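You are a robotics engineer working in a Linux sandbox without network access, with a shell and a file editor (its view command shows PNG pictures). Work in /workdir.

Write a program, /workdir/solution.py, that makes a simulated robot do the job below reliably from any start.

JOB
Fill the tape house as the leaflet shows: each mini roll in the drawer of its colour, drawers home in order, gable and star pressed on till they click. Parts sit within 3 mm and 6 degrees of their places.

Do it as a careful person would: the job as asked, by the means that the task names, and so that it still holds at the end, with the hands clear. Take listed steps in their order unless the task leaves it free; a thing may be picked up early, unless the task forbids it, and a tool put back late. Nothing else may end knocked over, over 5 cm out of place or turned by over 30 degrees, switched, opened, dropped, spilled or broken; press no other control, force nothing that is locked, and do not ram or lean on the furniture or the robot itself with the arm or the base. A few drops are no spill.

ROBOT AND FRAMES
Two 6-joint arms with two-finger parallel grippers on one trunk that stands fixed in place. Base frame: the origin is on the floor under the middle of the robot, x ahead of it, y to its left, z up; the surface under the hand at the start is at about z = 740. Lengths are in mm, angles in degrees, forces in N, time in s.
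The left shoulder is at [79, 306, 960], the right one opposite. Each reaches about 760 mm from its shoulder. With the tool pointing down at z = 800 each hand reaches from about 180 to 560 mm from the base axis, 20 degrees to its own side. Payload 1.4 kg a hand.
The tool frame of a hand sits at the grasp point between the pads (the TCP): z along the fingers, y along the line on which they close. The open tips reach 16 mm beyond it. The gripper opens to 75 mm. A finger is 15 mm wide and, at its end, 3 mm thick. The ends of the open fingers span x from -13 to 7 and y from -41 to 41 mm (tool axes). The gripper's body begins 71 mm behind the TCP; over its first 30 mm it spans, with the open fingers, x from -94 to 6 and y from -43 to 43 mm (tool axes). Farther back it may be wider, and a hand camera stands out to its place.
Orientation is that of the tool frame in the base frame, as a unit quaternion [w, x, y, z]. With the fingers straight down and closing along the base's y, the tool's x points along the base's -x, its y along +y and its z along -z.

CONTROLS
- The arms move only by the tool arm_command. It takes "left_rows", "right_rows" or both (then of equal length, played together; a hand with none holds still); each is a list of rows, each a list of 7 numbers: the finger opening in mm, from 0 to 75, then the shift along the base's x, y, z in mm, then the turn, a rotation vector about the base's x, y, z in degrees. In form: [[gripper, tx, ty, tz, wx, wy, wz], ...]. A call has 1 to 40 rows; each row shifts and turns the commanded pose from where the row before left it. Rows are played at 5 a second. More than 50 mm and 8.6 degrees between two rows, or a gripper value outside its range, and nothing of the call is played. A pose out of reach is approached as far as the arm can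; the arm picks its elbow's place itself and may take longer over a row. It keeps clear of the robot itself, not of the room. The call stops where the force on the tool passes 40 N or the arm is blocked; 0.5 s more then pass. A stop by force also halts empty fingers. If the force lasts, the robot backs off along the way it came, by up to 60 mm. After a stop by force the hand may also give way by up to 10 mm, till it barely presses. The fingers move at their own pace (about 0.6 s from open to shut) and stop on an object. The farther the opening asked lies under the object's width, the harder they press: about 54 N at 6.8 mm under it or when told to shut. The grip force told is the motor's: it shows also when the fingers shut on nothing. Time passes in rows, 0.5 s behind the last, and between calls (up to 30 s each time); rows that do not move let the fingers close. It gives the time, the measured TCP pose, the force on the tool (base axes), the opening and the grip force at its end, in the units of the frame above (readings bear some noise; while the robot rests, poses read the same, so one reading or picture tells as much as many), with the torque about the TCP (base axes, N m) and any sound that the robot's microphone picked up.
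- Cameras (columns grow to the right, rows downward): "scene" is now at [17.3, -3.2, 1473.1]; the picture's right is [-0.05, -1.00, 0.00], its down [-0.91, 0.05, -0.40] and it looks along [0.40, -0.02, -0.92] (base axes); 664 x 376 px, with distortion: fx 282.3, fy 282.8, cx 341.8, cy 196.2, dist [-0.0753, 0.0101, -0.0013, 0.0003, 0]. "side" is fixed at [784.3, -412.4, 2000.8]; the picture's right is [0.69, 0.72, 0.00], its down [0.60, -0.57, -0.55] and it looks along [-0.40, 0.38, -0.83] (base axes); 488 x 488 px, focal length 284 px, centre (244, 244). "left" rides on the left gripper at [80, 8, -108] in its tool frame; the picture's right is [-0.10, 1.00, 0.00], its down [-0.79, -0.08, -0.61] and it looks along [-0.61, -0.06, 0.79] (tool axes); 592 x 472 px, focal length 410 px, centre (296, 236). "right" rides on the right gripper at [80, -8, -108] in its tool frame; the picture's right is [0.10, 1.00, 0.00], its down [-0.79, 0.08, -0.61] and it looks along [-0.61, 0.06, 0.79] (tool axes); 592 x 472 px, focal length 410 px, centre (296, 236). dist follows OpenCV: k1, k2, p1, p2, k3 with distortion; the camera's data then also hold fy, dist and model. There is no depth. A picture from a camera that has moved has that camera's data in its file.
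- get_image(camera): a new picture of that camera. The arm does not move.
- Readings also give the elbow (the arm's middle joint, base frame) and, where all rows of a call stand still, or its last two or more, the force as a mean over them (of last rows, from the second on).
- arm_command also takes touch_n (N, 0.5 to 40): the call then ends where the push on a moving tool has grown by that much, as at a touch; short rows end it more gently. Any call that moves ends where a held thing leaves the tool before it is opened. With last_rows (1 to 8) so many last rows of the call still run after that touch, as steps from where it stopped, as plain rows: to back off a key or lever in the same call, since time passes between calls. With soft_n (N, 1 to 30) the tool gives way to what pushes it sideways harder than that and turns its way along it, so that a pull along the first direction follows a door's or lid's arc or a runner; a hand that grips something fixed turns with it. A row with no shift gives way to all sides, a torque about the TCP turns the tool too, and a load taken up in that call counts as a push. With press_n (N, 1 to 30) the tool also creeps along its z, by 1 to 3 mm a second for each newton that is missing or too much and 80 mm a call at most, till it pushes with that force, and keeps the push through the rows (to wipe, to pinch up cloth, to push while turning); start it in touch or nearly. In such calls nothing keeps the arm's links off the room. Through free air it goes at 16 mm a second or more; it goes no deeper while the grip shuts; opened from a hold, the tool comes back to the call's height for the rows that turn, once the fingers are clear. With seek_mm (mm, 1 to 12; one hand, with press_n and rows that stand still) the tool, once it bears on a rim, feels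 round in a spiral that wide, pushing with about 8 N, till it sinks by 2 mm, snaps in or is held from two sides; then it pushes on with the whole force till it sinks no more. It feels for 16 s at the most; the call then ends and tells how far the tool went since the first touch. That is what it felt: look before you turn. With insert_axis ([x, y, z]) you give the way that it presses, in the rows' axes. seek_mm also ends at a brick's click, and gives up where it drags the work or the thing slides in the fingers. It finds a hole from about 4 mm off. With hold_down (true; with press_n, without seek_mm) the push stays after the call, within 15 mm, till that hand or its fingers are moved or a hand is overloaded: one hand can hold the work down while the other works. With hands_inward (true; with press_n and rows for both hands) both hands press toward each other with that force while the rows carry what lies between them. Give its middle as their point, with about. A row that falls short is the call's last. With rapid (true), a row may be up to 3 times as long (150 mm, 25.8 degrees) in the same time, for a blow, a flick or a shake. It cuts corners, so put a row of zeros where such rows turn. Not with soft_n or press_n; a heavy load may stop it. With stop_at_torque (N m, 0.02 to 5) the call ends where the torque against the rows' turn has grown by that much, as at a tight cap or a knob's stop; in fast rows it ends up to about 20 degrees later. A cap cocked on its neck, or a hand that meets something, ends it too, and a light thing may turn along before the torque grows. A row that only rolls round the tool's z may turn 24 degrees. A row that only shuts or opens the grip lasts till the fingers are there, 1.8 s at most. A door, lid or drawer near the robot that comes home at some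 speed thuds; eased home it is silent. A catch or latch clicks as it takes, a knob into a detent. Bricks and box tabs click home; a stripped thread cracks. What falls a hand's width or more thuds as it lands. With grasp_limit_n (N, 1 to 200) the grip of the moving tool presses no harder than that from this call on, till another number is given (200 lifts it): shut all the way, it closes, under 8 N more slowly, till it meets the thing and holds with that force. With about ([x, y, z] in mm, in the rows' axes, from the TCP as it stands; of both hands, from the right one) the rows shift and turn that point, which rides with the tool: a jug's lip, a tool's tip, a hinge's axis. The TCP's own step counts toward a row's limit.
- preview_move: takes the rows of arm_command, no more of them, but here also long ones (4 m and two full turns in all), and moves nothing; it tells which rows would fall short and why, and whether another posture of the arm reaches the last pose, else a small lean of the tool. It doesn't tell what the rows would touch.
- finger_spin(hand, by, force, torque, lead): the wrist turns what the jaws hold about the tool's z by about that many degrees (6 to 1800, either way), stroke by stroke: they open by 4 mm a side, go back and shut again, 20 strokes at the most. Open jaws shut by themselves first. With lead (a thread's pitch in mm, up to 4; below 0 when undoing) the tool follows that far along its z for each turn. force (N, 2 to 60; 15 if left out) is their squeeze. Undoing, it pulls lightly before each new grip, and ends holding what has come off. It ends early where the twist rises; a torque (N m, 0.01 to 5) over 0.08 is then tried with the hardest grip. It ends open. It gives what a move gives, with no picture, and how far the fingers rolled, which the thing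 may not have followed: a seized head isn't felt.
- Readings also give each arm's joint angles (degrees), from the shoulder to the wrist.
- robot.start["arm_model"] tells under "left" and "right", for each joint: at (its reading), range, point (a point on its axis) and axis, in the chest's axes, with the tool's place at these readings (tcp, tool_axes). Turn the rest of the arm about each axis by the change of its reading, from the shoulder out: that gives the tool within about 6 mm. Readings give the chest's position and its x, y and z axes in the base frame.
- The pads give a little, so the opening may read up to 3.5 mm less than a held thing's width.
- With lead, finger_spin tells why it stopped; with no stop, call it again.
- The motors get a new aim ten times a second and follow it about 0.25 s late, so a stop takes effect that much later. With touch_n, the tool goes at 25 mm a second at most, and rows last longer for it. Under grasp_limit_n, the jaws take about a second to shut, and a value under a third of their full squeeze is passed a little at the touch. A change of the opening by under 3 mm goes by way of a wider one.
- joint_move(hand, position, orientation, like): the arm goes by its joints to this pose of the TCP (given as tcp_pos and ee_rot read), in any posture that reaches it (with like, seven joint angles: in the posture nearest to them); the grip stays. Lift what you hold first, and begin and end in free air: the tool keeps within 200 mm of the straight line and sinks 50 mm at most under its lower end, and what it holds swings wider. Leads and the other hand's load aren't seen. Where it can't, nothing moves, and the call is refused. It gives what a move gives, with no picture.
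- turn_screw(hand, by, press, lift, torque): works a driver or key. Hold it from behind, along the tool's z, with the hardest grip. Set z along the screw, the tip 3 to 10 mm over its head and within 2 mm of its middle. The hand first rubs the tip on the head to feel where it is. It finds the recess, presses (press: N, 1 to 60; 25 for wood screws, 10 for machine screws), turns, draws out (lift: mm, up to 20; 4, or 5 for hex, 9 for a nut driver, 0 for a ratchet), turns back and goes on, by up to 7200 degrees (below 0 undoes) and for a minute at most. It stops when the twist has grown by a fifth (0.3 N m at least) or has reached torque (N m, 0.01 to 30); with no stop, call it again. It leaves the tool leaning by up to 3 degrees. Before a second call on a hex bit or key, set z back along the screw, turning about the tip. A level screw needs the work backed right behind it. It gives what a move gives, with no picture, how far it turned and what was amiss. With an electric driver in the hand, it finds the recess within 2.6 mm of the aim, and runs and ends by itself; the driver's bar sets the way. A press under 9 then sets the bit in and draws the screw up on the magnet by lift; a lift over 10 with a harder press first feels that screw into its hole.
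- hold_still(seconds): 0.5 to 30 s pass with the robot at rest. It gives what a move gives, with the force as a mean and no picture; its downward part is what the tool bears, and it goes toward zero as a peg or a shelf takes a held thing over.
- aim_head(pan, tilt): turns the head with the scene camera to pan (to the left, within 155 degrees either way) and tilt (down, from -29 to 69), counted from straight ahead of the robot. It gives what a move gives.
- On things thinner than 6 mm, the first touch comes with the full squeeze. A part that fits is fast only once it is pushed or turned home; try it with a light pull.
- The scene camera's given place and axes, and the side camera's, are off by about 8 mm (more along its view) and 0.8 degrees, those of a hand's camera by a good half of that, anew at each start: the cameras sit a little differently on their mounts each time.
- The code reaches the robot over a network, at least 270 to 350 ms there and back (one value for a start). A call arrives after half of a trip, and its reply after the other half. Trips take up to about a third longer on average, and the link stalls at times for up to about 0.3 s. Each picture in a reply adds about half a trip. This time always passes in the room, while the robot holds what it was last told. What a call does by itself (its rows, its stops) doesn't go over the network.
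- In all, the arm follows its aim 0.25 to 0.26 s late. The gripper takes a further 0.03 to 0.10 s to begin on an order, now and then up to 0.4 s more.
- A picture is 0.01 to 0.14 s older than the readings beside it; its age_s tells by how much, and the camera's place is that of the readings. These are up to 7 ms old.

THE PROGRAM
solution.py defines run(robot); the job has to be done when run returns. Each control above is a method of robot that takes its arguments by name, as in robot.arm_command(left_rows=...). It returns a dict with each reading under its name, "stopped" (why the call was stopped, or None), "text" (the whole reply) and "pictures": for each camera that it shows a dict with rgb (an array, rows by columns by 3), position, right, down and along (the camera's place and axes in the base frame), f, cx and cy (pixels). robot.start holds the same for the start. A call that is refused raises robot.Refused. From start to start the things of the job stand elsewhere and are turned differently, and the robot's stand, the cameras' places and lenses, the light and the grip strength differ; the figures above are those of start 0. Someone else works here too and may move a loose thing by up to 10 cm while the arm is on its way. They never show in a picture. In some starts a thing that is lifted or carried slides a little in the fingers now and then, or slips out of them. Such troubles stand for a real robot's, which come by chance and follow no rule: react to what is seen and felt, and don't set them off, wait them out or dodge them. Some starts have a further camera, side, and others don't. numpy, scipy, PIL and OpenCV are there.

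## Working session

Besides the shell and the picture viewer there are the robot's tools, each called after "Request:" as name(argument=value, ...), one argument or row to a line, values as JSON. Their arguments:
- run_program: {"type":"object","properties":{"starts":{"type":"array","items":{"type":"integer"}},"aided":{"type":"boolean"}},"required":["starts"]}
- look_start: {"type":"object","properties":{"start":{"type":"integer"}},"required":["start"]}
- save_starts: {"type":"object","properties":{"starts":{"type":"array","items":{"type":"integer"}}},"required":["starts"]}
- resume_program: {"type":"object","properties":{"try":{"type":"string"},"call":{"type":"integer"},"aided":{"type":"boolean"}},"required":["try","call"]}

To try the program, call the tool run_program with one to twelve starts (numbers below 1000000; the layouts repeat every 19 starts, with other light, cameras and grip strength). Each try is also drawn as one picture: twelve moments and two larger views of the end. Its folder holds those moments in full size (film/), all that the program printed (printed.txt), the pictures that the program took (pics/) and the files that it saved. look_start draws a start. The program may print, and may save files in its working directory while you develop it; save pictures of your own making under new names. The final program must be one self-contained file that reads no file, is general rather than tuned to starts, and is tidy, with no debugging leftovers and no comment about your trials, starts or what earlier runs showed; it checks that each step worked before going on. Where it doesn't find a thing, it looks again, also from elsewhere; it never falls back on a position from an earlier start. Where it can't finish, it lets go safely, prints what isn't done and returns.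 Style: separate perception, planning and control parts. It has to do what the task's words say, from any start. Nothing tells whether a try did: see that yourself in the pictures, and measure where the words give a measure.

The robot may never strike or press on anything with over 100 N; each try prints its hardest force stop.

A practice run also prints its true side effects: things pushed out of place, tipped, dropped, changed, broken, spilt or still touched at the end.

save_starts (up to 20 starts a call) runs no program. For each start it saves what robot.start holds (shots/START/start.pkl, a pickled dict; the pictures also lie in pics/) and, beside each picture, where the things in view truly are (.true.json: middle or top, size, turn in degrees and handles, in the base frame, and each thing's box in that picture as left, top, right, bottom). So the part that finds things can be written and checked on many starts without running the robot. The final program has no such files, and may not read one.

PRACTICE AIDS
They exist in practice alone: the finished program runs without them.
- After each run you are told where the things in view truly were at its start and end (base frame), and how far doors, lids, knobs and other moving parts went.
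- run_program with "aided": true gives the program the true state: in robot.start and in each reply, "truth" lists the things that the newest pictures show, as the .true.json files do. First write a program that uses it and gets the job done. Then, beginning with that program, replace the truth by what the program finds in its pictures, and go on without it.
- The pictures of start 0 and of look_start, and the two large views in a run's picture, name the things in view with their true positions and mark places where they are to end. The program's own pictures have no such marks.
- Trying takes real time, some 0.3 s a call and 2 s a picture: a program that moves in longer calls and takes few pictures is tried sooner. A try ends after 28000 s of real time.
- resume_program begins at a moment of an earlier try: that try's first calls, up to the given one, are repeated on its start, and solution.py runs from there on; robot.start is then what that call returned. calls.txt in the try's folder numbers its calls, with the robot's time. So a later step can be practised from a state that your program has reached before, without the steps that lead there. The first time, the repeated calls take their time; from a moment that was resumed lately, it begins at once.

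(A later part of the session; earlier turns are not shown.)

```bash
cd /workdir/dev; cat > s2.py <<'E'
from m2 import logs
import sys
L=logs(sys.argv[1]);seen={}
for n,(name,kw,d) in enumerate(L):
    for t in d.get('truth',[]) or []:
        if sys.argv[2] in t['name']:
            k=(t['name'],tuple(t['centre']),t['yaw'])
            if seen.get(t['name'])!=k: print(n,k);seen[t['name']]=k
E
python3 s2.py ../runs/022_start52 gable; grep -n "def find_rim" -A32 src/40_vision.py; ls ../runs/022_start52 ../runs/022_start52/pics | head -30
```

```text
305:def find_rim(picture, camera, hidden, side):
306-    """The table's wooden rim on the left (+1) or right (-1): how plain it is, its y at x = 0, and its slope."""
307-    offsets, slants = (values[:, None] for values in grid(np.arange(380.0, 950.0, 3.0), np.arange(-0.16, 0.17, 0.02)))
308-    x = np.arange(200.0, 850.0, 16.0)
309-    line = np.stack(np.broadcast_arrays(x, side * offsets + slants * (x - 500), TABLE), axis=-1)
310-    table, rim = (carry(inverse(camera), line + (0, side * beside, 0)) for beside in (-7.0, 6.0))
311-    scores = picture.contrast(picture.tone[..., 2], table, rim, hidden)
312-    inner = np.flatnonzero(scores >= min(scores.max(), max(4.0, 0.7 * scores.max())))
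313-    inner = inner[offsets[inner, 0] < offsets[inner, 0].min() + 20]
314-    best = inner[scores[inner].argmax()]
315-    return scores[best], side * offsets[best, 0] - 500 * slants[best, 0], slants[best, 0]
316-
317-
318-SIGHT = 600.0
319-FINDERS = {ROLL: Finder(ROLL, 15.0, 0, 2.0, 0, 0.4, 7), DRAWER: Finder(DRAWER, 26.0, 90, 2.0, 10.0, 0.3, 7),
320-           HOUSE: Finder(HOUSE, 93.3, 180, 4.0, 4.0, 0.12, 8),
321-           FULL_HOLDER: HolderFinder(FULL_HOLDER, 16.0, 180, 4.0, 4.0, 0.14, 3),
322-           FULL_BLOCK: Finder(FULL_BLOCK, 18.0, 180, 2.5, 10.0, 0.14, 4),
323-           HOLDER: Finder(HOLDER, 16.0, 180, 4.0, 4.0, 0.14, 3), BLOCK: Finder(BLOCK, 18.0, 180, 2.5, 10.0, 0.2, 4),
324-           LEAFLET: LeafletFinder(LEAFLET, 0.0, 180, 5.0, 3.0, 0.14, 4)}
../runs/022_start52:
calls.txt
film
film.png
log.pkl
notes.txt
pics
printed.txt
solution.py

../runs/022_start52/pics:
000_left.json
000_left.png
000_right.json
000_right.png
000_scene.json
000_scene.png
000_side.json
000_side.png
001_left.json
001_left.png
003_left.json
003_left.png
006_left.json
006_left.png
007_right.json
007_right.png
009_right.json
009_right.png
012_right.json
```

```bash
cd /workdir/dev; python3 - <<'E'
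from m2 import logs
L=logs('../runs/022_start52')
for t in L[0][2]['truth']: print(t['name'],t['centre'],t['yaw'],end='; ')
print()
s=set()
for n,(name,kw,d) in enumerate(L):
    for t in d.get('truth',[]) or []:
        if t['name'] not in ('little drawer',) and 'roll' not in t['name']:
            k=(t['name'],tuple(t['centre']),t['yaw'])
            if k not in s and t['name']!='plywood house': print(n,k)
            s.add(k)
E
python3 mont.py 2 0.9 0 ../runs/022_start52/pics/000_scene.png ../runs/022_start52/pics/000_side.png ../runs/022_start52/pics/003_left.png ../runs/022_start52/pics/006_left.png
```

```text
plywood house [538.0, -48.0, 787.0] -90.0; little drawer [420.0, -110.0, 753.0] 36.0; mini roll [551.0, 116.0, 747.0] 116.0; little drawer [499.0, 252.0, 753.0] -78.0; mini roll [245.0, -240.0, 747.0] 53.0; little drawer [551.0, -453.0, 753.0] 159.0; mini roll [656.0, -17.0, 747.0] -56.0; little drawer [413.0, 86.0, 753.0] 75.0; mini roll [423.0, -19.0, 747.0] 145.0; little drawer [462.0, -216.0, 753.0] -84.0; mini roll [714.0, -331.0, 747.0] -100.0; little drawer [599.0, 468.0, 753.0] -110.0; mini roll [443.0, 183.0, 747.0] 4.0; little drawer [296.0, 175.0, 753.0] -14.0; mini roll [382.0, -489.0, 747.0] 134.0; little drawer [570.0, -233.0, 753.0] 2.0; 
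```

View /workdir/v/a.png

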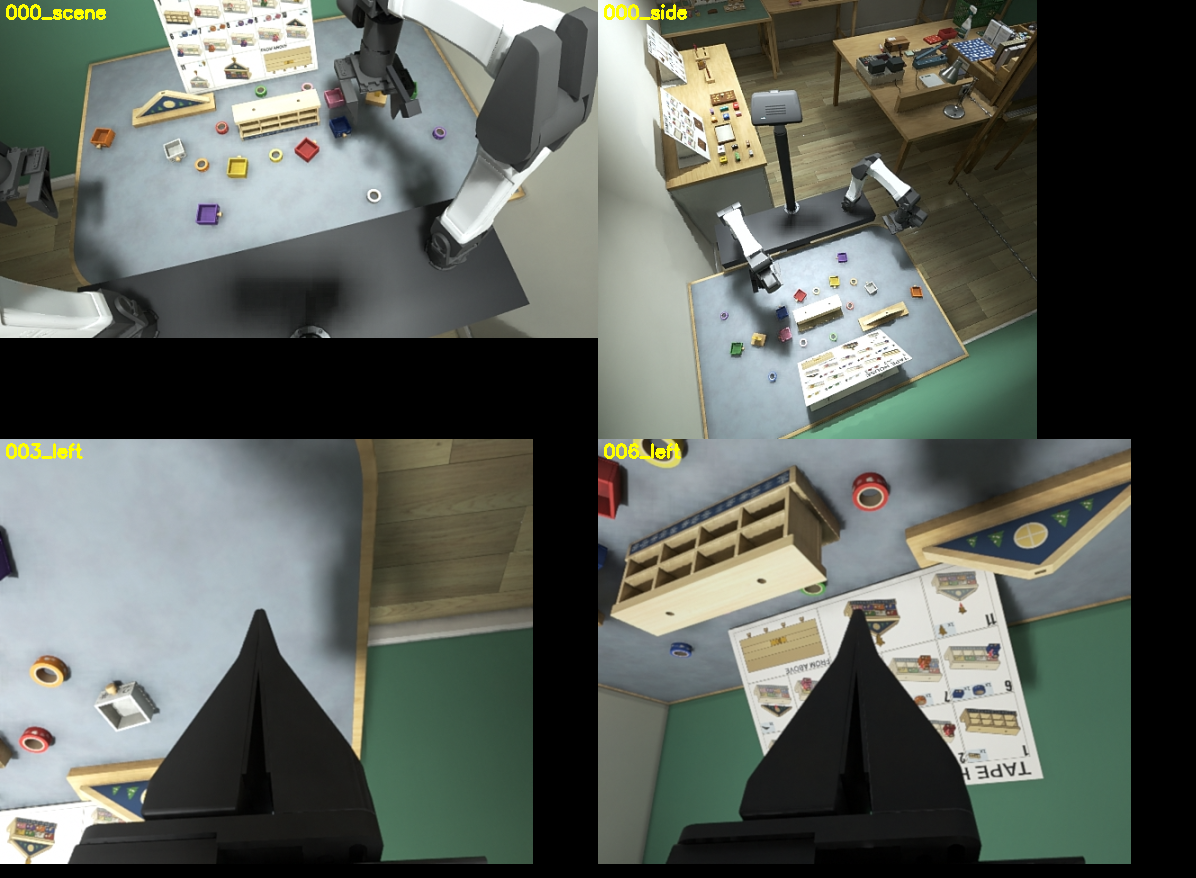

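```bash
cd /workdir/dev; cat > s3.py <<'E'
# s3.py run n noun : traces all things of a noun
from replay import *
def setup(G):
    ob=G['World'].observe;last=[None]
    def observe(W,arm,pic,wanted=()):
        v=ob(W,arm,pic,wanted)
        s=[(t.pose[:2,3].round(-1).tolist(),round(G['yaw_of'](t.pose),-1),t.missed) for t in W.things if G['NOUNS'][t.shape]==sys.argv[3]]
        if s!=last[0]: print(G['R'].n,arm.name,[(t.pose[:2,3].round(),round(G['yaw_of'](t.pose)),t.seen,t.missed,t.name,t.sighting and '%.2f/%.2f b%.2f'%(t.sighting.support,t.sighting.share,t.sighting.balance)) for t in W.things if G['NOUNS'][t.shape]==sys.argv[3]])
        last[0]=s;return v
    G['World'].observe=observe
G=replay(sys.argv[1],int(sys.argv[2]),src='/workdir/solution.py' if '-n' in sys.argv else None,setup=setup,quiet=True)
E
time python3 s3.py ../runs/022_start52 120 "gable's rest"; cat /tmp/mock.txt; head -5 ../runs/022_start52/notes.txt
```

```text
3 left []
5 left [(array([655., 258.]), 0, 1, 0, None, '0.66/0.87 b0.63')]
8 right [(array([647., 250.]), -1, 1, 0, None, None)]
12 right [(array([644., 251.]), -1, 2, 0, None, '0.53/0.89 b0.36')]
28 left [(array([645., 254.]), 0, 7, 0, None, '0.63/0.73 b0.62')]
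30 right [(array([644., 257.]), 0, 7, np.int64(0), None, None)]
110 right [(array([641., 257.]), 1, 9, np.int64(1), "gable's rest", None)]
L0/0 cpu46 carry13 slide5 stow10 !!0  []
L1/0 cpu41 carry12 slide5 stow10 !!0  []
L2/0 cpu46 carry12 slide6 stow10 !!0  []
L3/0 cpu43 carry12 slide5 stow10 !!0  []
L4/0 cpu49 carry11 slide6 stow10 !!0  []
L5/0 cpu41 carry14 slide5 stow10 !!0  []
L6/0 cpu50 carry11 slide8 stow10 !!1  ['!! the left arm finds no clear way']
L7/0 cpu44 carry7 slide4 stow10 !!0  []
L8/0 cpu63 carry15 slide307 stow10 !!1  ['!! the right arm finds no clear way']
L9/0 cpu67 carry13 slide107 stow10 !!0  []
L10/0 cpu41 carry12 slide4 stow10 !!0  []
L11/0 cpu34 carry10 slide4 stow10 !!0  []
L12/0 cpu50 carry12 slide5 stow10 !!0  []
L13/0 cpu48 carry12 slide7 stow10 !!0  []
L14/0 cpu34 carry13 slide4 stow10 !!1  ['!! MOCK limit [ 33.5  56.3  18.8  83.3  63.6 -55.6]']
L15/0 cpu51 carry18 slide107 stow10 !!0  []
L16/0 cpu32 carry15 slide4 stow10 !!0  []
L17/0 cpu38 carry8 slide2 stow6 !!10  ['!! there is no way to get at the purple drawer', "Stopped, as there is no way to get at the purple drawer. Not done: the purple roll and drawer; the pink roll and drawer; the gable; putting the gable's rest back; the star; putting the star's block back; the last check; taking the hands away.", 'GIVE UP ']
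L18/0 cpu35 carry10 slide4 stow10 !!1  ['!! MOCK limit [ 41.4  56.   20.8  78.8 110.5  40.3]']
[38 75] gather
[38 75] bring_near white roll
[38 75] bring_near purple drawer
[38 75] bring_near purple roll
[38 75] bring_near orange roll
real	0m29.120s
user	0m28.595s
sys	0m0.372s
```

```bash
cd /workdir/dev; time python3 s3.py ../runs/022_start52 742 "gable's rest" | tail -12
```

```text
28 left [(array([645., 254.]), 0, 7, 0, None, '0.63/0.73 b0.62')]
30 right [(array([644., 257.]), 0, 7, np.int64(0), None, None)]
110 right [(array([641., 257.]), 1, 9, np.int64(1), "gable's rest", None)]
141 left [(array([414., 681.]), -2, 1, 0, "gable's rest", '0.54/0.94 b0.50')]
145 left [(array([416., 681.]), -2, 2, 0, "gable's rest", '0.52/1.00 b0.48')]
286 left [(array([415., 678.]), -2, 2, 0, "gable's rest", None)]
321 right [(array([415., 679.]), -2, 2, 0, "gable's rest", None)]
440 right [(array([415., 678.]), -2, 2, 0, "gable's rest", None)]
445 right [(array([415., 678.]), -2, 2, 0, "gable's rest", None)]
451 right [(array([415., 678.]), -2, 2, 0, "gable's rest", None)]
464 right [(array([416., 678.]), -2, 2, 0, "gable's rest", None)]
Stopped, as there is no way to take the gable. Not done: the gable; putting the gable's rest back; the star; putting the star's block back; the last check; taking the hands away.
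real	2m2.629s
user	2m1.552s
sys	0m0.605s
```

```bash
cd /workdir/dev; sed -n 1,304p src/40_vision.py
```

```text
# =============================================================================
# Perception: edges in a hand camera's picture, matched with the shapes
# =============================================================================

def edge_grain(slope_x, slope_y):
    """How clearly edges run in which direction, as vectors at twice their normals' angle."""
    xx, yy, xy = (np.einsum("ijk,ijk->ij", a, b)
                  for a, b in ((slope_x, slope_x), (slope_y, slope_y), (slope_x, slope_y)))
    strength = xx + yy + CLEAR_EDGE ** 2
    return np.dstack([(xx - yy) / strength, 2 * xy / strength])


def blurred(image, width):
    return cv2.GaussianBlur(image, (0, 0), width)


def doubled(normals):
    return np.c_[normals[:, 0] ** 2 - normals[:, 1] ** 2, 2 * normals[:, 0] * normals[:, 1]]


def slopes(image):
    return cv2.Scharr(image, -1, 1, 0, scale=1 / 32), cv2.Scharr(image, -1, 0, 1, scale=1 / 32)


CLEAR_EDGE = 0.03
EDGE_NOISE = 1.2
TONE_MIX = np.array([[0.4, 0.45, 0.15], [1.0, -1.0, 0.0], [-0.5, -0.5, 1.0]], np.float32)


def camera_of(data):
    return pose(data["position"], np.array([data["right"], data["down"], data["along"]]).T)


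class Picture:
    """A hand camera's picture. Poses given to it are in the camera's frame."""

    def __init__(self, data):
        self.rgb = np.ascontiguousarray(data["rgb"])
        self.focal = data["f"]
        self.centre = np.array([data["cx"], data["cy"]]) - 0.5
        self.size = np.array(self.rgb.shape[1::-1])
        self.tone = cv2.transform(cv2.log(blurred(self.rgb.astype(np.float32), 0.7) + 20), TONE_MIX)
        self.slopes = slopes(self.tone)

    def grains(self):
        """The edge grain, blurred much and little."""
        grain = edge_grain(*self.slopes)
        return blurred(grain, 2.0), blurred(grain, 0.6)

    def pixels(self, points):
        return points[..., :2] / np.maximum(points[..., 2:], 1.0) * self.focal + self.centre

    def at(self, image, pixels):
        return cv2.remap(image, pixels[None].astype(np.float32), None, cv2.INTER_LINEAR)[0]

    def sees(self, points, screens):
        """Which points lie in the picture, behind none of the screens (shapes with poses)."""
        pixels = self.pixels(points)
        seen = (points[:, 2] > 20) & (pixels > 3).all(axis=1) & (pixels < self.size - 4).all(axis=1)
        for shape, place in screens:
            centre = carry(place, shape.solids.centre)
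            share = (points @ centre / (points ** 2).sum(axis=1)).clip(0, 1)
            near = seen & (np.linalg.norm(points * share[:, None] - centre, axis=1) < shape.solids.radius)
            if near.any():
                back = inverse(place)
                seen[near] = ~shape.solids.hides(carry(back, points[near]), back[:3, 3])
        return seen

    def lines(self, points, directions):
        """For edge points: their pixels, their normals, and how much of their length shows."""
        pixels = self.pixels(points)
        along = self.pixels(points + 0.1 * directions) - pixels
        length = np.linalg.norm(along, axis=1) + 1e-9
        return pixels, np.c_[-along[:, 1], along[:, 0]] / length[:, None], 10 * length * points[:, 2] / self.focal

    def edge_offsets(self, pixels, normals, reach):
        """The way along each normal to the likeliest edge, and that edge's clarity from 0 to 1."""
        steps = np.linspace(-reach - 1, reach + 1, 4 * math.ceil(reach) + 5)
        spots = (pixels[:, None] + steps[:, None] * normals[:, None]).astype(np.float32)
        slope_x, slope_y = (cv2.remap(s, spots, None, cv2.INTER_CUBIC) for s in self.slopes)
        nx, ny = normals.T[:, :, None, None].astype(np.float32)
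        across = np.sqrt(((slope_x * nx + slope_y * ny) ** 2).sum(axis=2))
        along = np.sqrt(((slope_y * nx - slope_x * ny) ** 2).sum(axis=2))[:, 1:-1]
        middle = across[:, 1:-1]
        peak = (middle >= across[:, :-2]) & (middle > across[:, 2:]) & (middle > 1.5 * along)
        clarity = peak * middle ** 2 / (middle ** 2 + (0.7 * CLEAR_EDGE) ** 2)
        rows = np.arange(len(pixels))
        best = (clarity * np.exp(-0.5 * (steps[1:-1] / (0.6 * reach)) ** 2)).argmax(axis=1)
        before, top, after = (across[rows, best + k] for k in range(3))
        refinement = ((after - before) / np.maximum(2 * top - before - after, 1e-9)).clip(-1, 1)
        return steps[best + 1] + refinement * (steps[1] - steps[0]) / 2, clarity[rows, best]

    def contrast(self, channel, high, low, hidden):
        """For each row of point pairs, how plainly a channel is higher at the one than at the other."""
        values, clear = [], True
        for points in (high, low):
            pixels = self.pixels(points).astype(np.float32)
            values.append(cv2.remap(channel, pixels, None, cv2.INTER_LINEAR))
            clear &= (cv2.remap(1 - hidden, pixels, None, cv2.INTER_NEAREST) > 0) & (points[..., 2] > 50)
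        return (clear * (((values[0] - values[1]) / 0.25).clip(0, 1) - 0.4)).sum(axis=1)

    def silhouettes(self, screens, grow):
        mask = np.zeros(self.rgb.shape[:2], np.uint8)
        for shape, place in screens:
            for corners in shape.bulk.corners:
                points = carry(place, corners)
                if (points[:, 2] > 5).all():
                    cv2.fillConvexPoly(mask, cv2.convexHull(self.pixels(points).astype(np.int32)), 1)
        return cv2.dilate(mask, np.ones((2 * grow + 1,) * 2, np.uint8))


class Sighting:
    """A shape fitted to a picture's edges, starting from a guess with a 6 x 6 spread.

    Support is the share of its edges that were found; balance is the same for its worst direction.
    """

    def __init__(self, picture, shape, guess, spread, screens):
        self.picture, self.shape, self.screens = picture, shape, screens
        self.guess = self.pose = guess
        self.spread = spread + 1e-6 * np.eye(6)
        self.information, self.pull = np.zeros((6, 6)), np.zeros(6)
        self.weights = np.zeros(0)
        self.support = self.evidence = self.balance = 0.0
        self.distance = np.linalg.norm(carry(guess, shape.solids.centre))
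        self.coarseness = max(1.0, 0.4 * picture.focal / self.distance)
        self.find_shown()
        if len(self.shown) >= 16:
            self.search()
            self.refine()

    def project(self, chosen):
        points = carry(self.pose, self.shape.points[chosen])
        return points, *self.picture.lines(points, self.shape.directions[chosen] @ self.pose[:3, :3].T)

    def find_shown(self):
        """Notes which edge points show, and what share they are of those that face the camera."""
        points, _, _, length = self.project(slice(None))
        facing = (length > 0.25) & ~self.shape.solids.hides(self.shape.points, inverse(self.pose)[:3, 3])
        self.shown = np.flatnonzero(facing)[self.picture.sees(points[facing], self.screens)]
        self.share = len(self.shown) / max(1, facing.sum())

    def rates(self, chosen, points, normals):
        """Pixels along each normal for a unit step of the shape in its own frame."""
        slope = np.c_[normals, -(normals * points[:, :2]).sum(axis=1) / points[:, 2]]
        slope = slope * self.picture.focal / points[:, 2:] @ self.pose[:3, :3]
        return np.c_[slope, np.radians(np.cross(self.shape.points[chosen], slope))]

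    def search(self):
        """Tries poses all over the spread, where that is wider than an edge's reach."""
        chosen = self.shown[::max(1, len(self.shown) // 90)]
        points, pixels, normals, _ = self.project(chosen)
        root = np.linalg.cholesky(self.spread)
        moves = np.stack([self.rates(chosen, points, np.tile(axis, (len(chosen), 1))) @ root for axis in np.eye(2)], 1)
        width = np.sqrt((moves ** 2).sum(axis=(1, 2)).mean())
        if width < 1.2:
            return
        dice = np.random.default_rng(0)
        tries = np.vstack([np.zeros(6), 1.3 * dice.normal(size=(int(min(4000, 150 + 40 * width ** 2)), 6))])
        moves, pixels, wanted = (np.float32(a) for a in (moves.reshape(-1, 6).T, pixels, doubled(normals).ravel()))
        coarse, fine = self.picture.grains
        for grain, scatter in ((coarse, 0.5), (coarse, 0.3), (fine, 0.2), (fine, 0.1), (fine, 0.0)):
            spots = pixels + (np.float32(tries) @ moves).reshape(len(tries), -1, 2)
            fits = cv2.remap(grain, spots, None, cv2.INTER_LINEAR).reshape(len(tries), -1) @ wanted / len(chosen)
            best = tries[np.argsort(0.002 * (tries ** 2).sum(axis=1) - fits)[:12]]
            tries = np.vstack([best, np.repeat(best, 20, axis=0) + scatter * dice.normal(size=(240, 6))])
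        self.pose = self.pose @ from_step(root @ best[0])

    def refine(self):
        stiffness = np.linalg.inv(self.spread)
        coarseness = self.coarseness
        for reach in (3.5, 3.0, 2.5, 2.0, 2.0):
            if reach in (3.5, 2.5):
                self.find_shown()
                if len(self.shown) < 16:
                    self.support = self.evidence = 0.0
                    return
            points, pixels, normals, _ = self.project(self.shown)
            offsets, clarity = self.picture.edge_offsets(pixels, normals, reach * coarseness)
            self.weights = clarity / (1 + (offsets / (0.5 * reach * coarseness)) ** 2) ** 2
            rates = self.rates(self.shown, points, normals) / coarseness
            self.information = rates.T @ (rates * self.weights[:, None])
            self.pull = rates.T @ (self.weights * offsets / coarseness)
            strayed = to_step(inverse(self.guess) @ self.pose)
            step = np.linalg.solve(self.information + stiffness, self.pull - stiffness @ strayed)
            self.pose = self.pose @ from_step(step)
            self.pull -= self.information @ step
        self.support, self.evidence = self.weights.mean(), self.weights.sum()
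        possible = rates[:, :2].T @ rates[:, :2] + 0.1 * np.eye(2)
        self.balance = np.linalg.eigvals(np.linalg.solve(possible, self.information[:2, :2])).real.min()

    def measurement(self, guess):
        """As a linear measurement of the step from a guess: its rates, its value and its noise."""
        values, vectors = np.linalg.eigh(self.information)
        roots, vectors = np.sqrt(values[values > 1e-3]), vectors[:, values > 1e-3].T
        rates = roots[:, None] * vectors
        value = rates @ to_step(inverse(guess) @ self.pose) + vectors @ self.pull / roots
        floor = np.repeat([0.15, 10.0 / self.shape.solids.radius], 3)
        return rates, value, EDGE_NOISE ** 2 * np.eye(len(roots)) + rates * floor ** 2 @ rates.T

    def knob_votes(self):
        """How well a drawer's knob shows on each of its four sides, from the present front on."""
        votes = np.zeros(4)
        knob = DRAWER.points[:, 0] < -25
        for k, place in enumerate(self.pose @ turn("z", 90.0 * np.arange(4))):
            points = carry(place, DRAWER.points[knob])
            pixels, normals, length = self.picture.lines(points, DRAWER.directions[knob] @ place[:3, :3].T)
            shown = self.picture.sees(points, [*self.screens, (DRAWER, place)]) & (length > 0.25)
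            if shown.sum() > 3:
                offsets, clarity = self.picture.edge_offsets(pixels[shown], normals[shown], 2 * self.coarseness)
                votes[k] = (clarity / (1 + (offsets / self.coarseness) ** 2) ** 2 - 0.25).sum()
        return votes

    def colour(self):
        """The middling colour of the shape's painted spots, if enough of them show."""
        points = carry(self.pose, self.shape.paint)
        points = points[self.picture.sees(points, [*self.screens, (self.shape, self.pose)])]
        if len(points) < 5:
            return None
        return np.median(np.log(self.picture.at(self.picture.rgb, self.picture.pixels(points)) + 8.0), axis=0)


class Finder:
    """Finds where a shape may stand, by the level outline that it has at one height."""

    def __init__(self, shape, level, symmetry, cell, yaw_step, least_score, most):
        self.shape, self.level, self.symmetry, self.cell = shape, level, symmetry, cell
        self.least_score, self.most = least_score, most
        self.yaws = np.arange(0.0, symmetry, yaw_step) if symmetry else np.zeros(1)
        flat = (np.abs(shape.points[:, 2] - level) < 0.5) & (np.abs(shape.directions[:, 2]) < 0.1)
        self.middle = shift(*(shape.points[flat].min(axis=0) + shape.points[flat].max(axis=0))[:2] / 2)
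        self.points, self.directions = carry(inverse(self.middle), shape.points[flat]), shape.directions[flat]
        self.reach = math.ceil(np.linalg.norm(self.points[:, :2], axis=1).max() / cell)

    def plan_view(self, picture, camera, hidden):
        """The edge grain as seen from above at the outline's height, and that view's corner."""
        corner = camera[:2, 3] + 0.35 * SIGHT * camera[:2, 2] / np.linalg.norm(camera[:2, 2]) - 0.7 * SIGHT
        size = (round(1.4 * SIGHT / self.cell),) * 2
        plane = inverse(camera)[:3] @ [[self.cell, 0, corner[0]], [0, self.cell, corner[1]],
                                       [0, 0, TABLE + self.level], [0, 0, 1]]
        lens = np.array([[picture.focal, 0, picture.centre[0]], [0, picture.focal, picture.centre[1]], [0, 0, 1]])
        tone = blurred(picture.tone, 0.35 * self.cell)
        tone, clear = (cv2.warpPerspective(image, lens @ plane, size, flags=cv2.INTER_LINEAR | cv2.WARP_INVERSE_MAP)
                       for image in (tone, 1 - hidden))
        columns, rows = np.arange(size[0]), np.arange(size[1])[:, None]
        depth = plane[2, 0] * columns + plane[2, 1] * rows + plane[2, 2]
        clear = cv2.erode(clear, np.ones((5, 5), np.uint8)) * ((depth > 60) & (depth < SIGHT))
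        return blurred(edge_grain(*(slope * clear[..., None] for slope in slopes(tone))), 0.9), corner

    def candidates(self, picture, camera, hidden):
        """Likely poses on the table, the best first."""
        grain, corner = self.plan_view(picture, camera, hidden)
        grain = cv2.copyMakeBorder(grain, *[self.reach] * 4, cv2.BORDER_CONSTANT).transpose(2, 0, 1).copy()
        height, width = np.subtract(grain.shape[1:], 2 * self.reach)
        scores = []
        for yaw in self.yaws:
            spin = turn("z", yaw)
            cells = np.rint(carry(spin, self.points)[:, :2] / self.cell).astype(int) + self.reach
            stencil = np.zeros((2, 2 * self.reach + 1, 2 * self.reach + 1), np.float32)
            np.add.at(stencil.transpose(2, 1, 0), tuple(cells.T), -doubled(carry(spin, self.directions)) / len(cells))
            scores.append(sum(cv2.matchTemplate(g, s, cv2.TM_CCORR) for g, s in zip(grain, stencil)))
        best = np.max(scores, axis=0)
        rows, columns = np.nonzero((best == cv2.dilate(best, np.ones((9, 9)))) & (best > self.least_score))
        found = []
        for k in np.argsort(-best[rows, columns]):
            spot = corner + self.cell * np.array([columns[k], rows[k]])
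            if (spot > TABLE_AREA[0]).all() and (spot < TABLE_AREA[1]).all():
                yaw = self.yaws[np.argmax([score[rows[k], columns[k]] for score in scores])]
                found.append(upright(*spot, TABLE, yaw) @ inverse(self.middle))
        return found[:self.most]

    def twins(self, place):
        """The poses that share an outline with this one."""
        turns = np.arange(0.0, 360.0, self.symmetry or 360)
        return place @ self.middle @ turn("z", turns) @ inverse(self.middle)


class HolderFinder(Finder):
    """From low down, the long edges of the gable's rest are easily confused, so places along the view are tried too."""

    def candidates(self, picture, camera, hidden):
        places = super().candidates(picture, camera, hidden)
        for best in places[:1]:
            away = (best - camera)[:2, 3] / gap(best, camera)
            places[1:1] = [shift(*way * away) @ best for way in (22, 44, 66, -22, -44)]
        return places


class LeafletFinder(Finder):
    """The leaflet's lower edge tells its heading, and its bright sides tell its place along that edge."""

    def candidates(self, picture, camera, hidden):
        places = [twin for place in super().candidates(picture, camera, hidden) for twin in self.twins(place)
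                  if abs(yaw_of(twin)) < 40 and twin[0, 3] > 550]
        if not places:
            return []
        places = np.concatenate([place @ shift(y=np.arange(-240.0, 240.0, 3.0)) for place in places])
        sides = self.shape.points[(self.shape.points[:, 2] > 0) & (self.shape.points[:, 2] < 200)]
        inner, outer = (carry(inverse(camera) @ places, sides * (1, scale, 1)) for scale in (0.98, 1.02))
        scores = picture.contrast(picture.tone[..., 0], inner, outer, hidden)
        return [places[scores.argmax()]] if scores.max() > 4 else []
```

```bash
cd /workdir/dev; ./e <<'E'
sub('50','''            if any(overlapping(shape, place, other.shape, other.pose) for other in view.found):
                continue
''','''            if self.inside_rims(place[:3, 3]) < 0 or any(overlapping(shape, place, other) for other in view.found):
                continue
''')
sub('50','''def overlapping(shape, place, other_shape, other_place):
    """Whether two things could not both stand where they do."""
    points = carry(inverse(other_place) @ place, shape.skin)
    return other_shape.bulk.distance(points).min() < -5.0''','''def overlapping(shape, place, thing):
    """Whether a shape could not stand at a place, as a thing is there."""
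    return thing.shape.bulk.distance(carry(inverse(thing.pose) @ place, shape.skin)).min() < -5.0''')
sub('50','''            if same or old.missed or not old.name or not old.bearer and gap(old.pose, new.pose) < 130:
''','''            moved = gap(old.pose, new.pose) < 130 and (old.missed or not old.bearer)
            if same or moved or old.missed >= LOST or not old.name:
''')
E
grep -n "overlapping" src/*; head -12 ../runs/022_start51/notes.txt; python3 m6.py ../runs/022_start51 60
```

```text
src/50_world.py:206:            if self.inside_rims(place[:3, 3]) < 0 or any(overlapping(shape, place, other) for other in view.found):
src/50_world.py:304:def overlapping(shape, place, thing):
[114 251] !! not all parts of the kit can be found
[197 415] gather
[197 415] bring_near yellow roll
[197 415] bring_near blue drawer
[197 415] bring_near pink drawer
[197 415] bring_near purple drawer
[197 415] bring_near orange roll
[197 415] bring_near orange drawer
[197 415] bring_near pink roll
[197 415] bring_near white roll
[197 415] bring_near red roll
[197 415] bring_near red drawer
['house'] {1: (np.float32(14.400002), np.float64(644.0), np.float64(-8.326672684688674e-17)), -1: (np.float32(17.687023), np.float64(-543.0), np.float64(0.019999999999999907))}
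orange roll [422. 220.] 0 8 0; yellow roll [378. 293.] 0 6 0; red roll [496. 201.] 0 11 0; pink roll [ 450. -100.] 0 5 0; blue roll [ 640. -212.] -1 8 0; white roll [ 481. -167.] 0 6 0; yellow drawer [524. 370.] 83 11 0; orange drawer [369.  42.] -90 8 0; gable's rest [627. 369.] 3 11 0; gable [627. 369.] 3 14 0; green roll [706. 512.] 0 7 0; red drawer [471. 111.] -55 11 0; purple drawer [410. 418.] 2 9 0; purple roll [ 552. -249.] 0 7 0; white drawer [793. 334.] -14 7 0; pink drawer [ 390. -452.] 82 3 0; blue drawer [ 404. -299.] -96 6 0; star's block [682. -97.] 28 9 0; star [682. -97.] 28 7 0; green drawer [ 687. -370.] 34 7 0; leaflet [743.  49.] -1 6 0; [array([394.4, 480.8, 899.3]), array([444.2,  45.5, 934.1])]
```

```bash
cd /workdir/dev; python3 s3.py ../runs/022_start51 197 "house"; ls ../runs/022_start51/pics | grep png | head -30 | tr '\n' ' '; cat sh1.py
```

```text
3 left []
194 left [(array([620.,  40.]), -176, 1, 0, None, '0.52/0.65 b0.41')]
000_left.png 000_right.png 000_scene.png 000_side.png 001_left.png 003_left.png 006_left.png 008_left.png 010_right.png 012_right.png 015_right.png 017_right.png 020_right.png 022_left.png 025_left.png 027_right.png 030_right.png 032_left.png 035_left.png 037_right.png 040_right.png 042_right.png 046_right.png 048_left.png 051_left.png 054_right.png 056_left.png 059_right.png 061_right.png 064_left.png # show pictures at calls with model overlay: sh1.py run n1 n2 ... [-n] (-n: use current solution.py)
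from replay import *
import lib
run=sys.argv[1];ns=[int(a) for a in sys.argv[2:] if a.isdigit()];ims=[];sc=float(os.environ.get('SC',1.3));crop=eval(os.environ.get('CROP','None'))
def setup(G):
    ob=G['World'].observe
    def observe(s,arm,pic,wanted=()):
        v=ob(s,arm,pic,wanted)
        if G['R'].n in ns:
            ims.append(lib.draw(pic,[(t.shape,v.guess(t)) for t in s.things],sc,crop,screens=v.hands()))
            print(G['R'].n,[(G['NOUNS'][t.shape],t.colour,round(t.sighting.support,2) if t.sighting else None,t.missed) for t in s.things if v.coverage(t)>3])
        return v
    G['World'].observe=observe
G=replay(run,max(ns)+1,src='/workdir/solution.py' if '-n' in sys.argv else None,setup=setup,quiet=True)
lib.tile(ims,min(len(ims),int(os.environ.get('COLS',2))))
```

```bash
cd /workdir/dev; P=../runs/022_start51/pics; python3 mont.py 3 0.8 0 $P/000_scene.png $P/000_side.png $P/006_left.png $P/015_right.png $P/017_right.png $P/020_right.png $P/022_left.png $P/025_left.png $P/027_right.png
```

```text
(no output)
```

View /workdir/v/a.png

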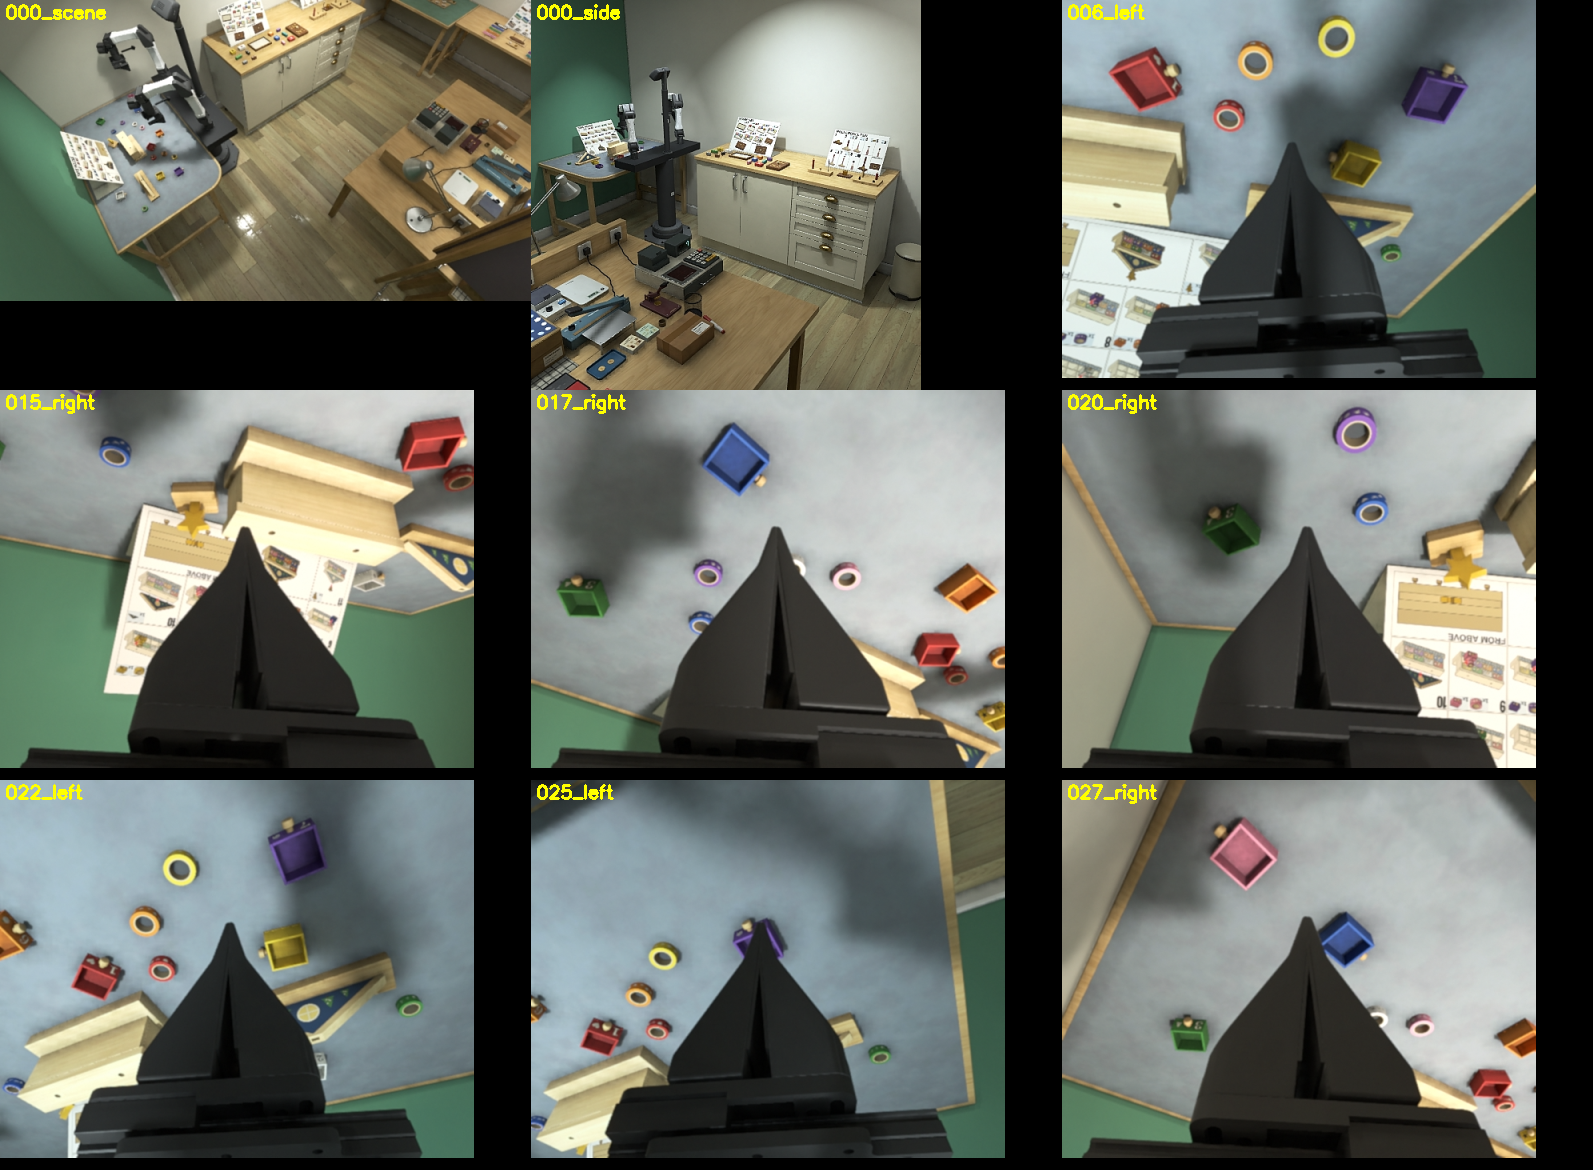

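```bash
cd /workdir/dev; cat > s4.py <<'E'
# s4.py run n : house candidates per picture
from replay import *
def setup(G):
    fs=G['World'].first_sighting;S=G['Sighting'];log=[]
    class S2(S):
        def __init__(s,*a): S.__init__(s,*a);log.append(s)
    G['Sighting']=S2
    def first_sighting(W,view,thing,place,finder):
        log.clear();r=fs(W,view,thing,place,finder)
        if thing.shape is G['HOUSE']:
            m=(place@finder.middle)[:2,3]
            if np.linalg.norm(m-eval(sys.argv[3]))<45 and abs(G['wrap'](G['yaw_of'](place)-float(sys.argv[4]),180))<15:
                print(G['R'].n,m.round(),round(G['yaw_of'](place)),['%.2f/%.2f b%.2f y%.0f'%(s.support,s.share,s.balance,G['yaw_of'](view.arm.camera@s.pose)) for s in log],bool(r))
        return r
    G['World'].first_sighting=first_sighting
G=replay(sys.argv[1],int(sys.argv[2]),src='/workdir/solution.py' if '-n' in sys.argv else None,setup=setup,quiet=True)
E
python3 s4.py ../runs/022_start51 197 "(592,38)" 4
```

```text
5 [580.  38.] 4 ['0.31/0.58 b0.27 y5', '0.47/0.59 b0.48 y-176'] False
7 [575.  29.] 4 ['0.28/1.00 b0.25 y4', '0.48/1.00 b0.45 y-176'] False
12 [581.  36.] 4 ['0.13/1.00 b0.11 y4', '0.47/0.99 b0.38 y-175'] False
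12 [577.  72.] 4 ['0.10/1.00 b0.03 y5', '0.27/0.99 b0.02 y-176'] False
63 [595.  37.] 4 ['0.26/0.73 b0.22 y4', '0.30/0.73 b0.24 y-175'] False
78 [589.  36.] 4 ['0.41/1.00 b0.36 y6', '0.44/0.98 b0.30 y-175'] False
101 [586.  36.] 0 ['0.33/0.22 b0.24 y4', '0.44/0.25 b0.39 y-176'] False
119 [594.  36.] 4 ['0.26/0.98 b0.24 y4', '0.40/0.97 b0.42 y-176'] False
124 [595.  38.] 4 ['0.22/0.98 b0.18 y5', '0.42/0.98 b0.31 y-175'] False
124 [591.  66.] 4 ['0.10/0.99 b0.04 y4', '0.31/0.99 b0.06 y-176'] False
126 [591.  32.] 4 ['0.44/1.00 b0.45 y6', '0.43/0.88 b0.31 y-174'] False
126 [587.  68.] 4 ['0.44/1.00 b0.45 y6', '0.42/0.88 b0.31 y-174'] False
130 [592.  38.] 4 ['0.22/0.97 b0.17 y4', '0.29/0.87 b0.18 y-176'] False
132 [591.  41.] 4 ['0.24/0.98 b0.18 y4', '0.32/0.87 b0.19 y-176'] False
140 [594.  41.] 4 ['0.23/0.98 b0.17 y5', '0.36/0.87 b0.30 y-175'] False
142 [591.  41.] 4 ['0.23/0.98 b0.18 y4', '0.32/0.88 b0.22 y-176'] False
144 [591.  40.] 4 ['0.24/0.98 b0.19 y4', '0.33/0.86 b0.22 y-176'] False
148 [591.  41.] 4 ['0.24/0.97 b0.19 y4', '0.33/0.85 b0.24 y-175'] False
157 [592.  37.] 4 ['0.35/0.23 b0.24 y4', '0.44/0.26 b0.38 y-175'] False
159 [591.  42.] 4 ['0.24/0.99 b0.17 y5', '0.33/0.91 b0.25 y-175'] False
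161 [593.  41.] 4 ['0.23/0.96 b0.18 y4', '0.34/0.84 b0.25 y-176'] False
165 [591.  32.] 4 ['0.47/1.00 b0.47 y6', '0.45/0.92 b0.33 y-174'] False
165 [587.  68.] 4 ['0.46/1.00 b0.47 y6', '0.42/0.92 b0.30 y-174'] False
167 [594.  38.] 4 ['0.25/0.99 b0.19 y4', '0.30/0.90 b0.18 y-176'] False
167 [590.  66.] 4 ['0.25/0.99 b0.19 y5', '0.30/0.86 b0.25 y-175'] False
169 [593.  42.] 4 ['0.22/0.96 b0.19 y4', '0.31/0.85 b0.20 y-176'] False
169 [589.  78.] 4 ['0.18/0.95 b0.14 y4', '0.19/0.81 b0.16 y-175'] False
173 [593.  40.] 4 ['0.25/0.96 b0.19 y4', '0.36/0.83 b0.29 y-175'] False
173 [589.  76.] 4 ['0.18/0.89 b0.11 y4', '0.21/0.79 b0.21 y-176'] False
177 [592.  42.] 4 ['0.24/0.97 b0.18 y4', '0.31/0.85 b0.19 y-176'] False
179 [593.  41.] 4 ['0.25/0.97 b0.19 y4', '0.33/0.85 b0.20 y-176'] False
179 [589.  81.] 4 ['0.18/0.94 b0.07 y4', '0.21/0.78 b0.02 y-176'] False
181 [592.  40.] 4 ['0.24/0.96 b0.19 y4', '0.29/0.84 b0.17 y-176'] False
181 [588.  76.] 4 ['0.19/0.95 b0.14 y4', '0.21/0.82 b0.17 y-175'] False
183 [591.  40.] 4 ['0.24/0.97 b0.18 y5', '0.33/0.86 b0.27 y-175'] False
185 [592.  39.] 4 ['0.24/0.97 b0.19 y4', '0.32/0.87 b0.22 y-176'] False
191 [598.  37.] 4 ['0.25/0.85 b0.19 y4', '0.35/0.86 b0.32 y-175'] False
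194 [595.  35.] 4 ['0.27/0.74 b0.18 y5', '0.52/0.65 b0.41 y-176'] True
```

```bash
cd /workdir/dev; cat > s5.py <<'E'
from replay import *
def setup(G):
    G['HOUSE'].paint=G['box']((8,28,48),np.linspace(-100,100,6),[93.3])
    fs=G['World'].first_sighting;S=G['Sighting'];log=[]
    class S2(S):
        def __init__(s,*a): S.__init__(s,*a);log.append(s)
    G['Sighting']=S2
    def first_sighting(W,view,thing,place,finder):
        log.clear();r=fs(W,view,thing,place,finder)
        if thing.shape is G['HOUSE']:
            s=max(log,key=lambda s:s.support*s.evidence);t=view.tint(s)
            if s.support>.3 and s.balance>.2 and s.share>.3: print(run[-7:],G['R'].n,(place@finder.middle)[:2,3].round(),'true',H,'%.2f/%.2f b%.2f y%.0f'%(s.support,s.share,s.balance,G['yaw_of'](view.arm.camera@s.pose)),None if t is None else ['%.2f'%v for v in t],bool(r))
        return r
    G['World'].first_sighting=first_sighting
for run in sys.argv[1:]:
    H=[(t['centre'][:2],t['yaw']+90) for t in entries(run)[0][2].get('truth',[]) if 'house' in t['name']]
    G=replay(run,14,setup=setup,quiet=True)
E
python3 s5.py ../runs/022_start3* ../runs/022_start4[01] 2>&1 | grep -v calls > /tmp/a1 & python3 s5.py ../runs/022_start4[4-9] ../runs/022_start5* | grep -v calls > /tmp/a2; wait; cat /tmp/a1 /tmp/a2
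```

```text
start38 5 [742. 127.] true [([416.0, -197.0], -82.0)] 0.33/1.00 b0.26 y83 ['0.08', '0.07'] False
start38 5 [762. 123.] true [([416.0, -197.0], -82.0)] 0.34/1.00 b0.27 y83 ['0.08', '0.07'] False
start38 8 [ 421. -185.] true [([416.0, -197.0], -82.0)] 0.43/0.82 b0.44 y98 ['0.13', '0.07'] False
start38 10 [ 420. -186.] true [([416.0, -197.0], -82.0)] 0.62/0.67 b0.61 y-82 ['0.12', '0.08'] True
start39 3 [512. -47.] true [([538.0, -48.0], 0.0)] 0.52/0.72 b0.51 y-0 ['0.14', '0.28'] True
start40 5 [480. -94.] true [([493.0, -89.0], 0.0)] 0.61/0.69 b0.52 y-0 ['0.02', '0.15'] True
start40 8 [461. -77.] true [([493.0, -89.0], 0.0)] 0.63/0.93 b0.60 y3 ['0.04', '0.15'] True
start41 5 [437.  -2.] true [([440.0, 14.0], 90.0)] 0.58/0.58 b0.42 y90 ['0.05', '0.11'] True
start41 8 [442.   3.] true [([440.0, 14.0], 90.0)] 0.68/0.99 b0.61 y90 ['0.04', '0.09'] True
start44 5 [475. 111.] true [([456.0, 120.0], 117.0)] 0.64/0.57 b0.62 y118 ['0.12', '0.20'] True
start44 8 [443. 112.] true [([456.0, 120.0], 117.0)] 0.59/0.97 b0.53 y120 ['0.06', '0.12'] True
start46 5 [796. 158.] true [([428.0, -89.0], 241.0)] 0.51/1.00 b0.28 y-93 ['0.06', '0.06'] False
start46 8 [432. -69.] true [([428.0, -89.0], 241.0)] 0.63/0.91 b0.53 y-118 ['0.01', '0.11'] True
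start47 5 [426. -65.] true [([425.0, -76.0], -89.0)] 0.71/0.54 b0.66 y-88 ['0.05', '0.15'] True
start47 10 [434. -50.] true [([425.0, -76.0], -89.0)] 0.61/0.41 b0.57 y-88 ['0.06', '0.18'] True
start50 5 [548. -24.] true [([553.0, -28.0], 1.0)] 0.62/1.00 b0.50 y1 ['0.10', '0.18'] True
start50 10 [544. -21.] true [([553.0, -28.0], 1.0)] 0.61/1.00 b0.56 y1 ['0.14', '0.20'] True
start51 5 [580.  38.] true [([558.0, 30.0], 184.0)] 0.47/0.59 b0.48 y-176 ['0.12', '0.20'] False
start51 7 [575.  29.] true [([558.0, 30.0], 184.0)] 0.48/1.00 b0.45 y-176 ['0.11', '0.17'] False
start51 12 [581.  36.] true [([558.0, 30.0], 184.0)] 0.47/0.99 b0.38 y-175 ['0.02', '0.14'] False
start52 5 [528. -46.] true [([538.0, -48.0], 0.0)] 0.55/1.00 b0.45 y0 ['0.04', '0.13'] True
start52 8 [515. -46.] true [([538.0, -48.0], 0.0)] 0.59/0.89 b0.57 y1 ['0.06', '0.17'] True
start53 3 [389. -27.] true [([362.0, -35.0], 208.0)] 0.51/0.99 b0.48 y-149 ['0.04', '0.07'] False
start53 10 [385. -38.] true [([362.0, -35.0], 208.0)] 0.51/0.95 b0.49 y-152 ['0.06', '0.08'] True
start55 3 [466. 122.] true [([542.0, 83.0], -5.0)] 0.34/0.82 b0.23 y177 ['0.15', '0.29'] False
start55 3 [526.  94.] true [([542.0, 83.0], -5.0)] 0.61/0.88 b0.56 y-3 ['0.10', '0.17'] True
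start55 5 [709. 191.] true [([542.0, 83.0], -5.0)] 0.40/0.93 b0.35 y-89 ['0.07', '0.07'] False
start55 5 [749. 191.] true [([542.0, 83.0], -5.0)] 0.41/0.94 b0.26 y-89 ['0.06', '0.08'] False
start55 5 [781. 191.] true [([542.0, 83.0], -5.0)] 0.47/1.00 b0.37 y-89 ['0.06', '0.07'] False
```

```bash
cd /workdir/dev; ./e <<'E'
sub('50','''            if self.inside_rims(place[:3, 3]) < 0 or any(overlapping(shape, place, other) for other in view.found):
''','''            there = view.found + self.of(LEAFLET) * (shape is HOUSE)
            if self.inside_rims(place[:3, 3]) < 0 or any(overlapping(shape, place, other) for other in there):
''')
sub('50','''        if sighting.support < least or sighting.balance < 0.7 * least or sighting.share < 0.3:
''','''        least -= 0.07 * bool(shape is HOUSE and self.of(LEAFLET))  # Only the leaflet's pictures resemble the house.
        if sighting.support < least or sighting.balance < 0.7 * least or sighting.share < 0.3:
''')
sub('50','''            if thing in self.things and not (thing.name or thing.bearer) and thing.missed >= min(3, thing.seen):
                self.remove(thing)
''','''            doubtful = thing.missed >= min(3, thing.seen) or self.inside_rims(thing.pose[:3, 3]) < 0
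            if thing in self.things and doubtful and not (thing.name or thing.bearer):
                self.remove(thing)
''')
E
python3 mock.py e20.py 17 -v | tail -32 | cut -c1-170
```

```text
31 pick right blue roll Grasp(w35 tilt0)
32 clasp right blue roll Grasp(w35 tilt0)
32 drop_in right blue drawer
33 release right
33 pick left blue drawer Grasp(w48 tilt33)
34 clasp left blue drawer Grasp(w48 tilt33)
34 run
34 release left
34 push_home left house blue drawer
34 stow orange
34 pick left orange roll Grasp(w35 tilt0)
34 clasp left orange roll Grasp(w35 tilt0)
34 drop_in left orange drawer
34 release left
34 pick left orange drawer Grasp(w48 tilt33)
35 clasp left orange drawer Grasp(w48 tilt33)
35 run
36 release left
36 push_home left house orange drawer
36 stow purple
37 !! there is no way to get at the purple drawer
37 stow purple
39 !! there is no way to get at the purple drawer
39 stow purple
40 !! there is no way to get at the purple drawer
40 stow purple
42 !! there is no way to get at the purple drawer
42 stow purple
44 !! there is no way to get at the purple drawer
44 Stopped, as there is no way to get at the purple drawer. Not done: the purple roll and drawer; the pink roll and drawer; the gable; putting the gable's rest back; the 
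44 GIVE UP 
L17/0 cpu44 carry8 slide2 stow6 !!10  ['!! there is no way to get at the purple drawer', "Stopped, as there is no way to get at the purple drawer. Not done: the purple ro
```

```bash
cd /workdir/dev
sh mk.sh e20.py
```

```text
(no output)
```

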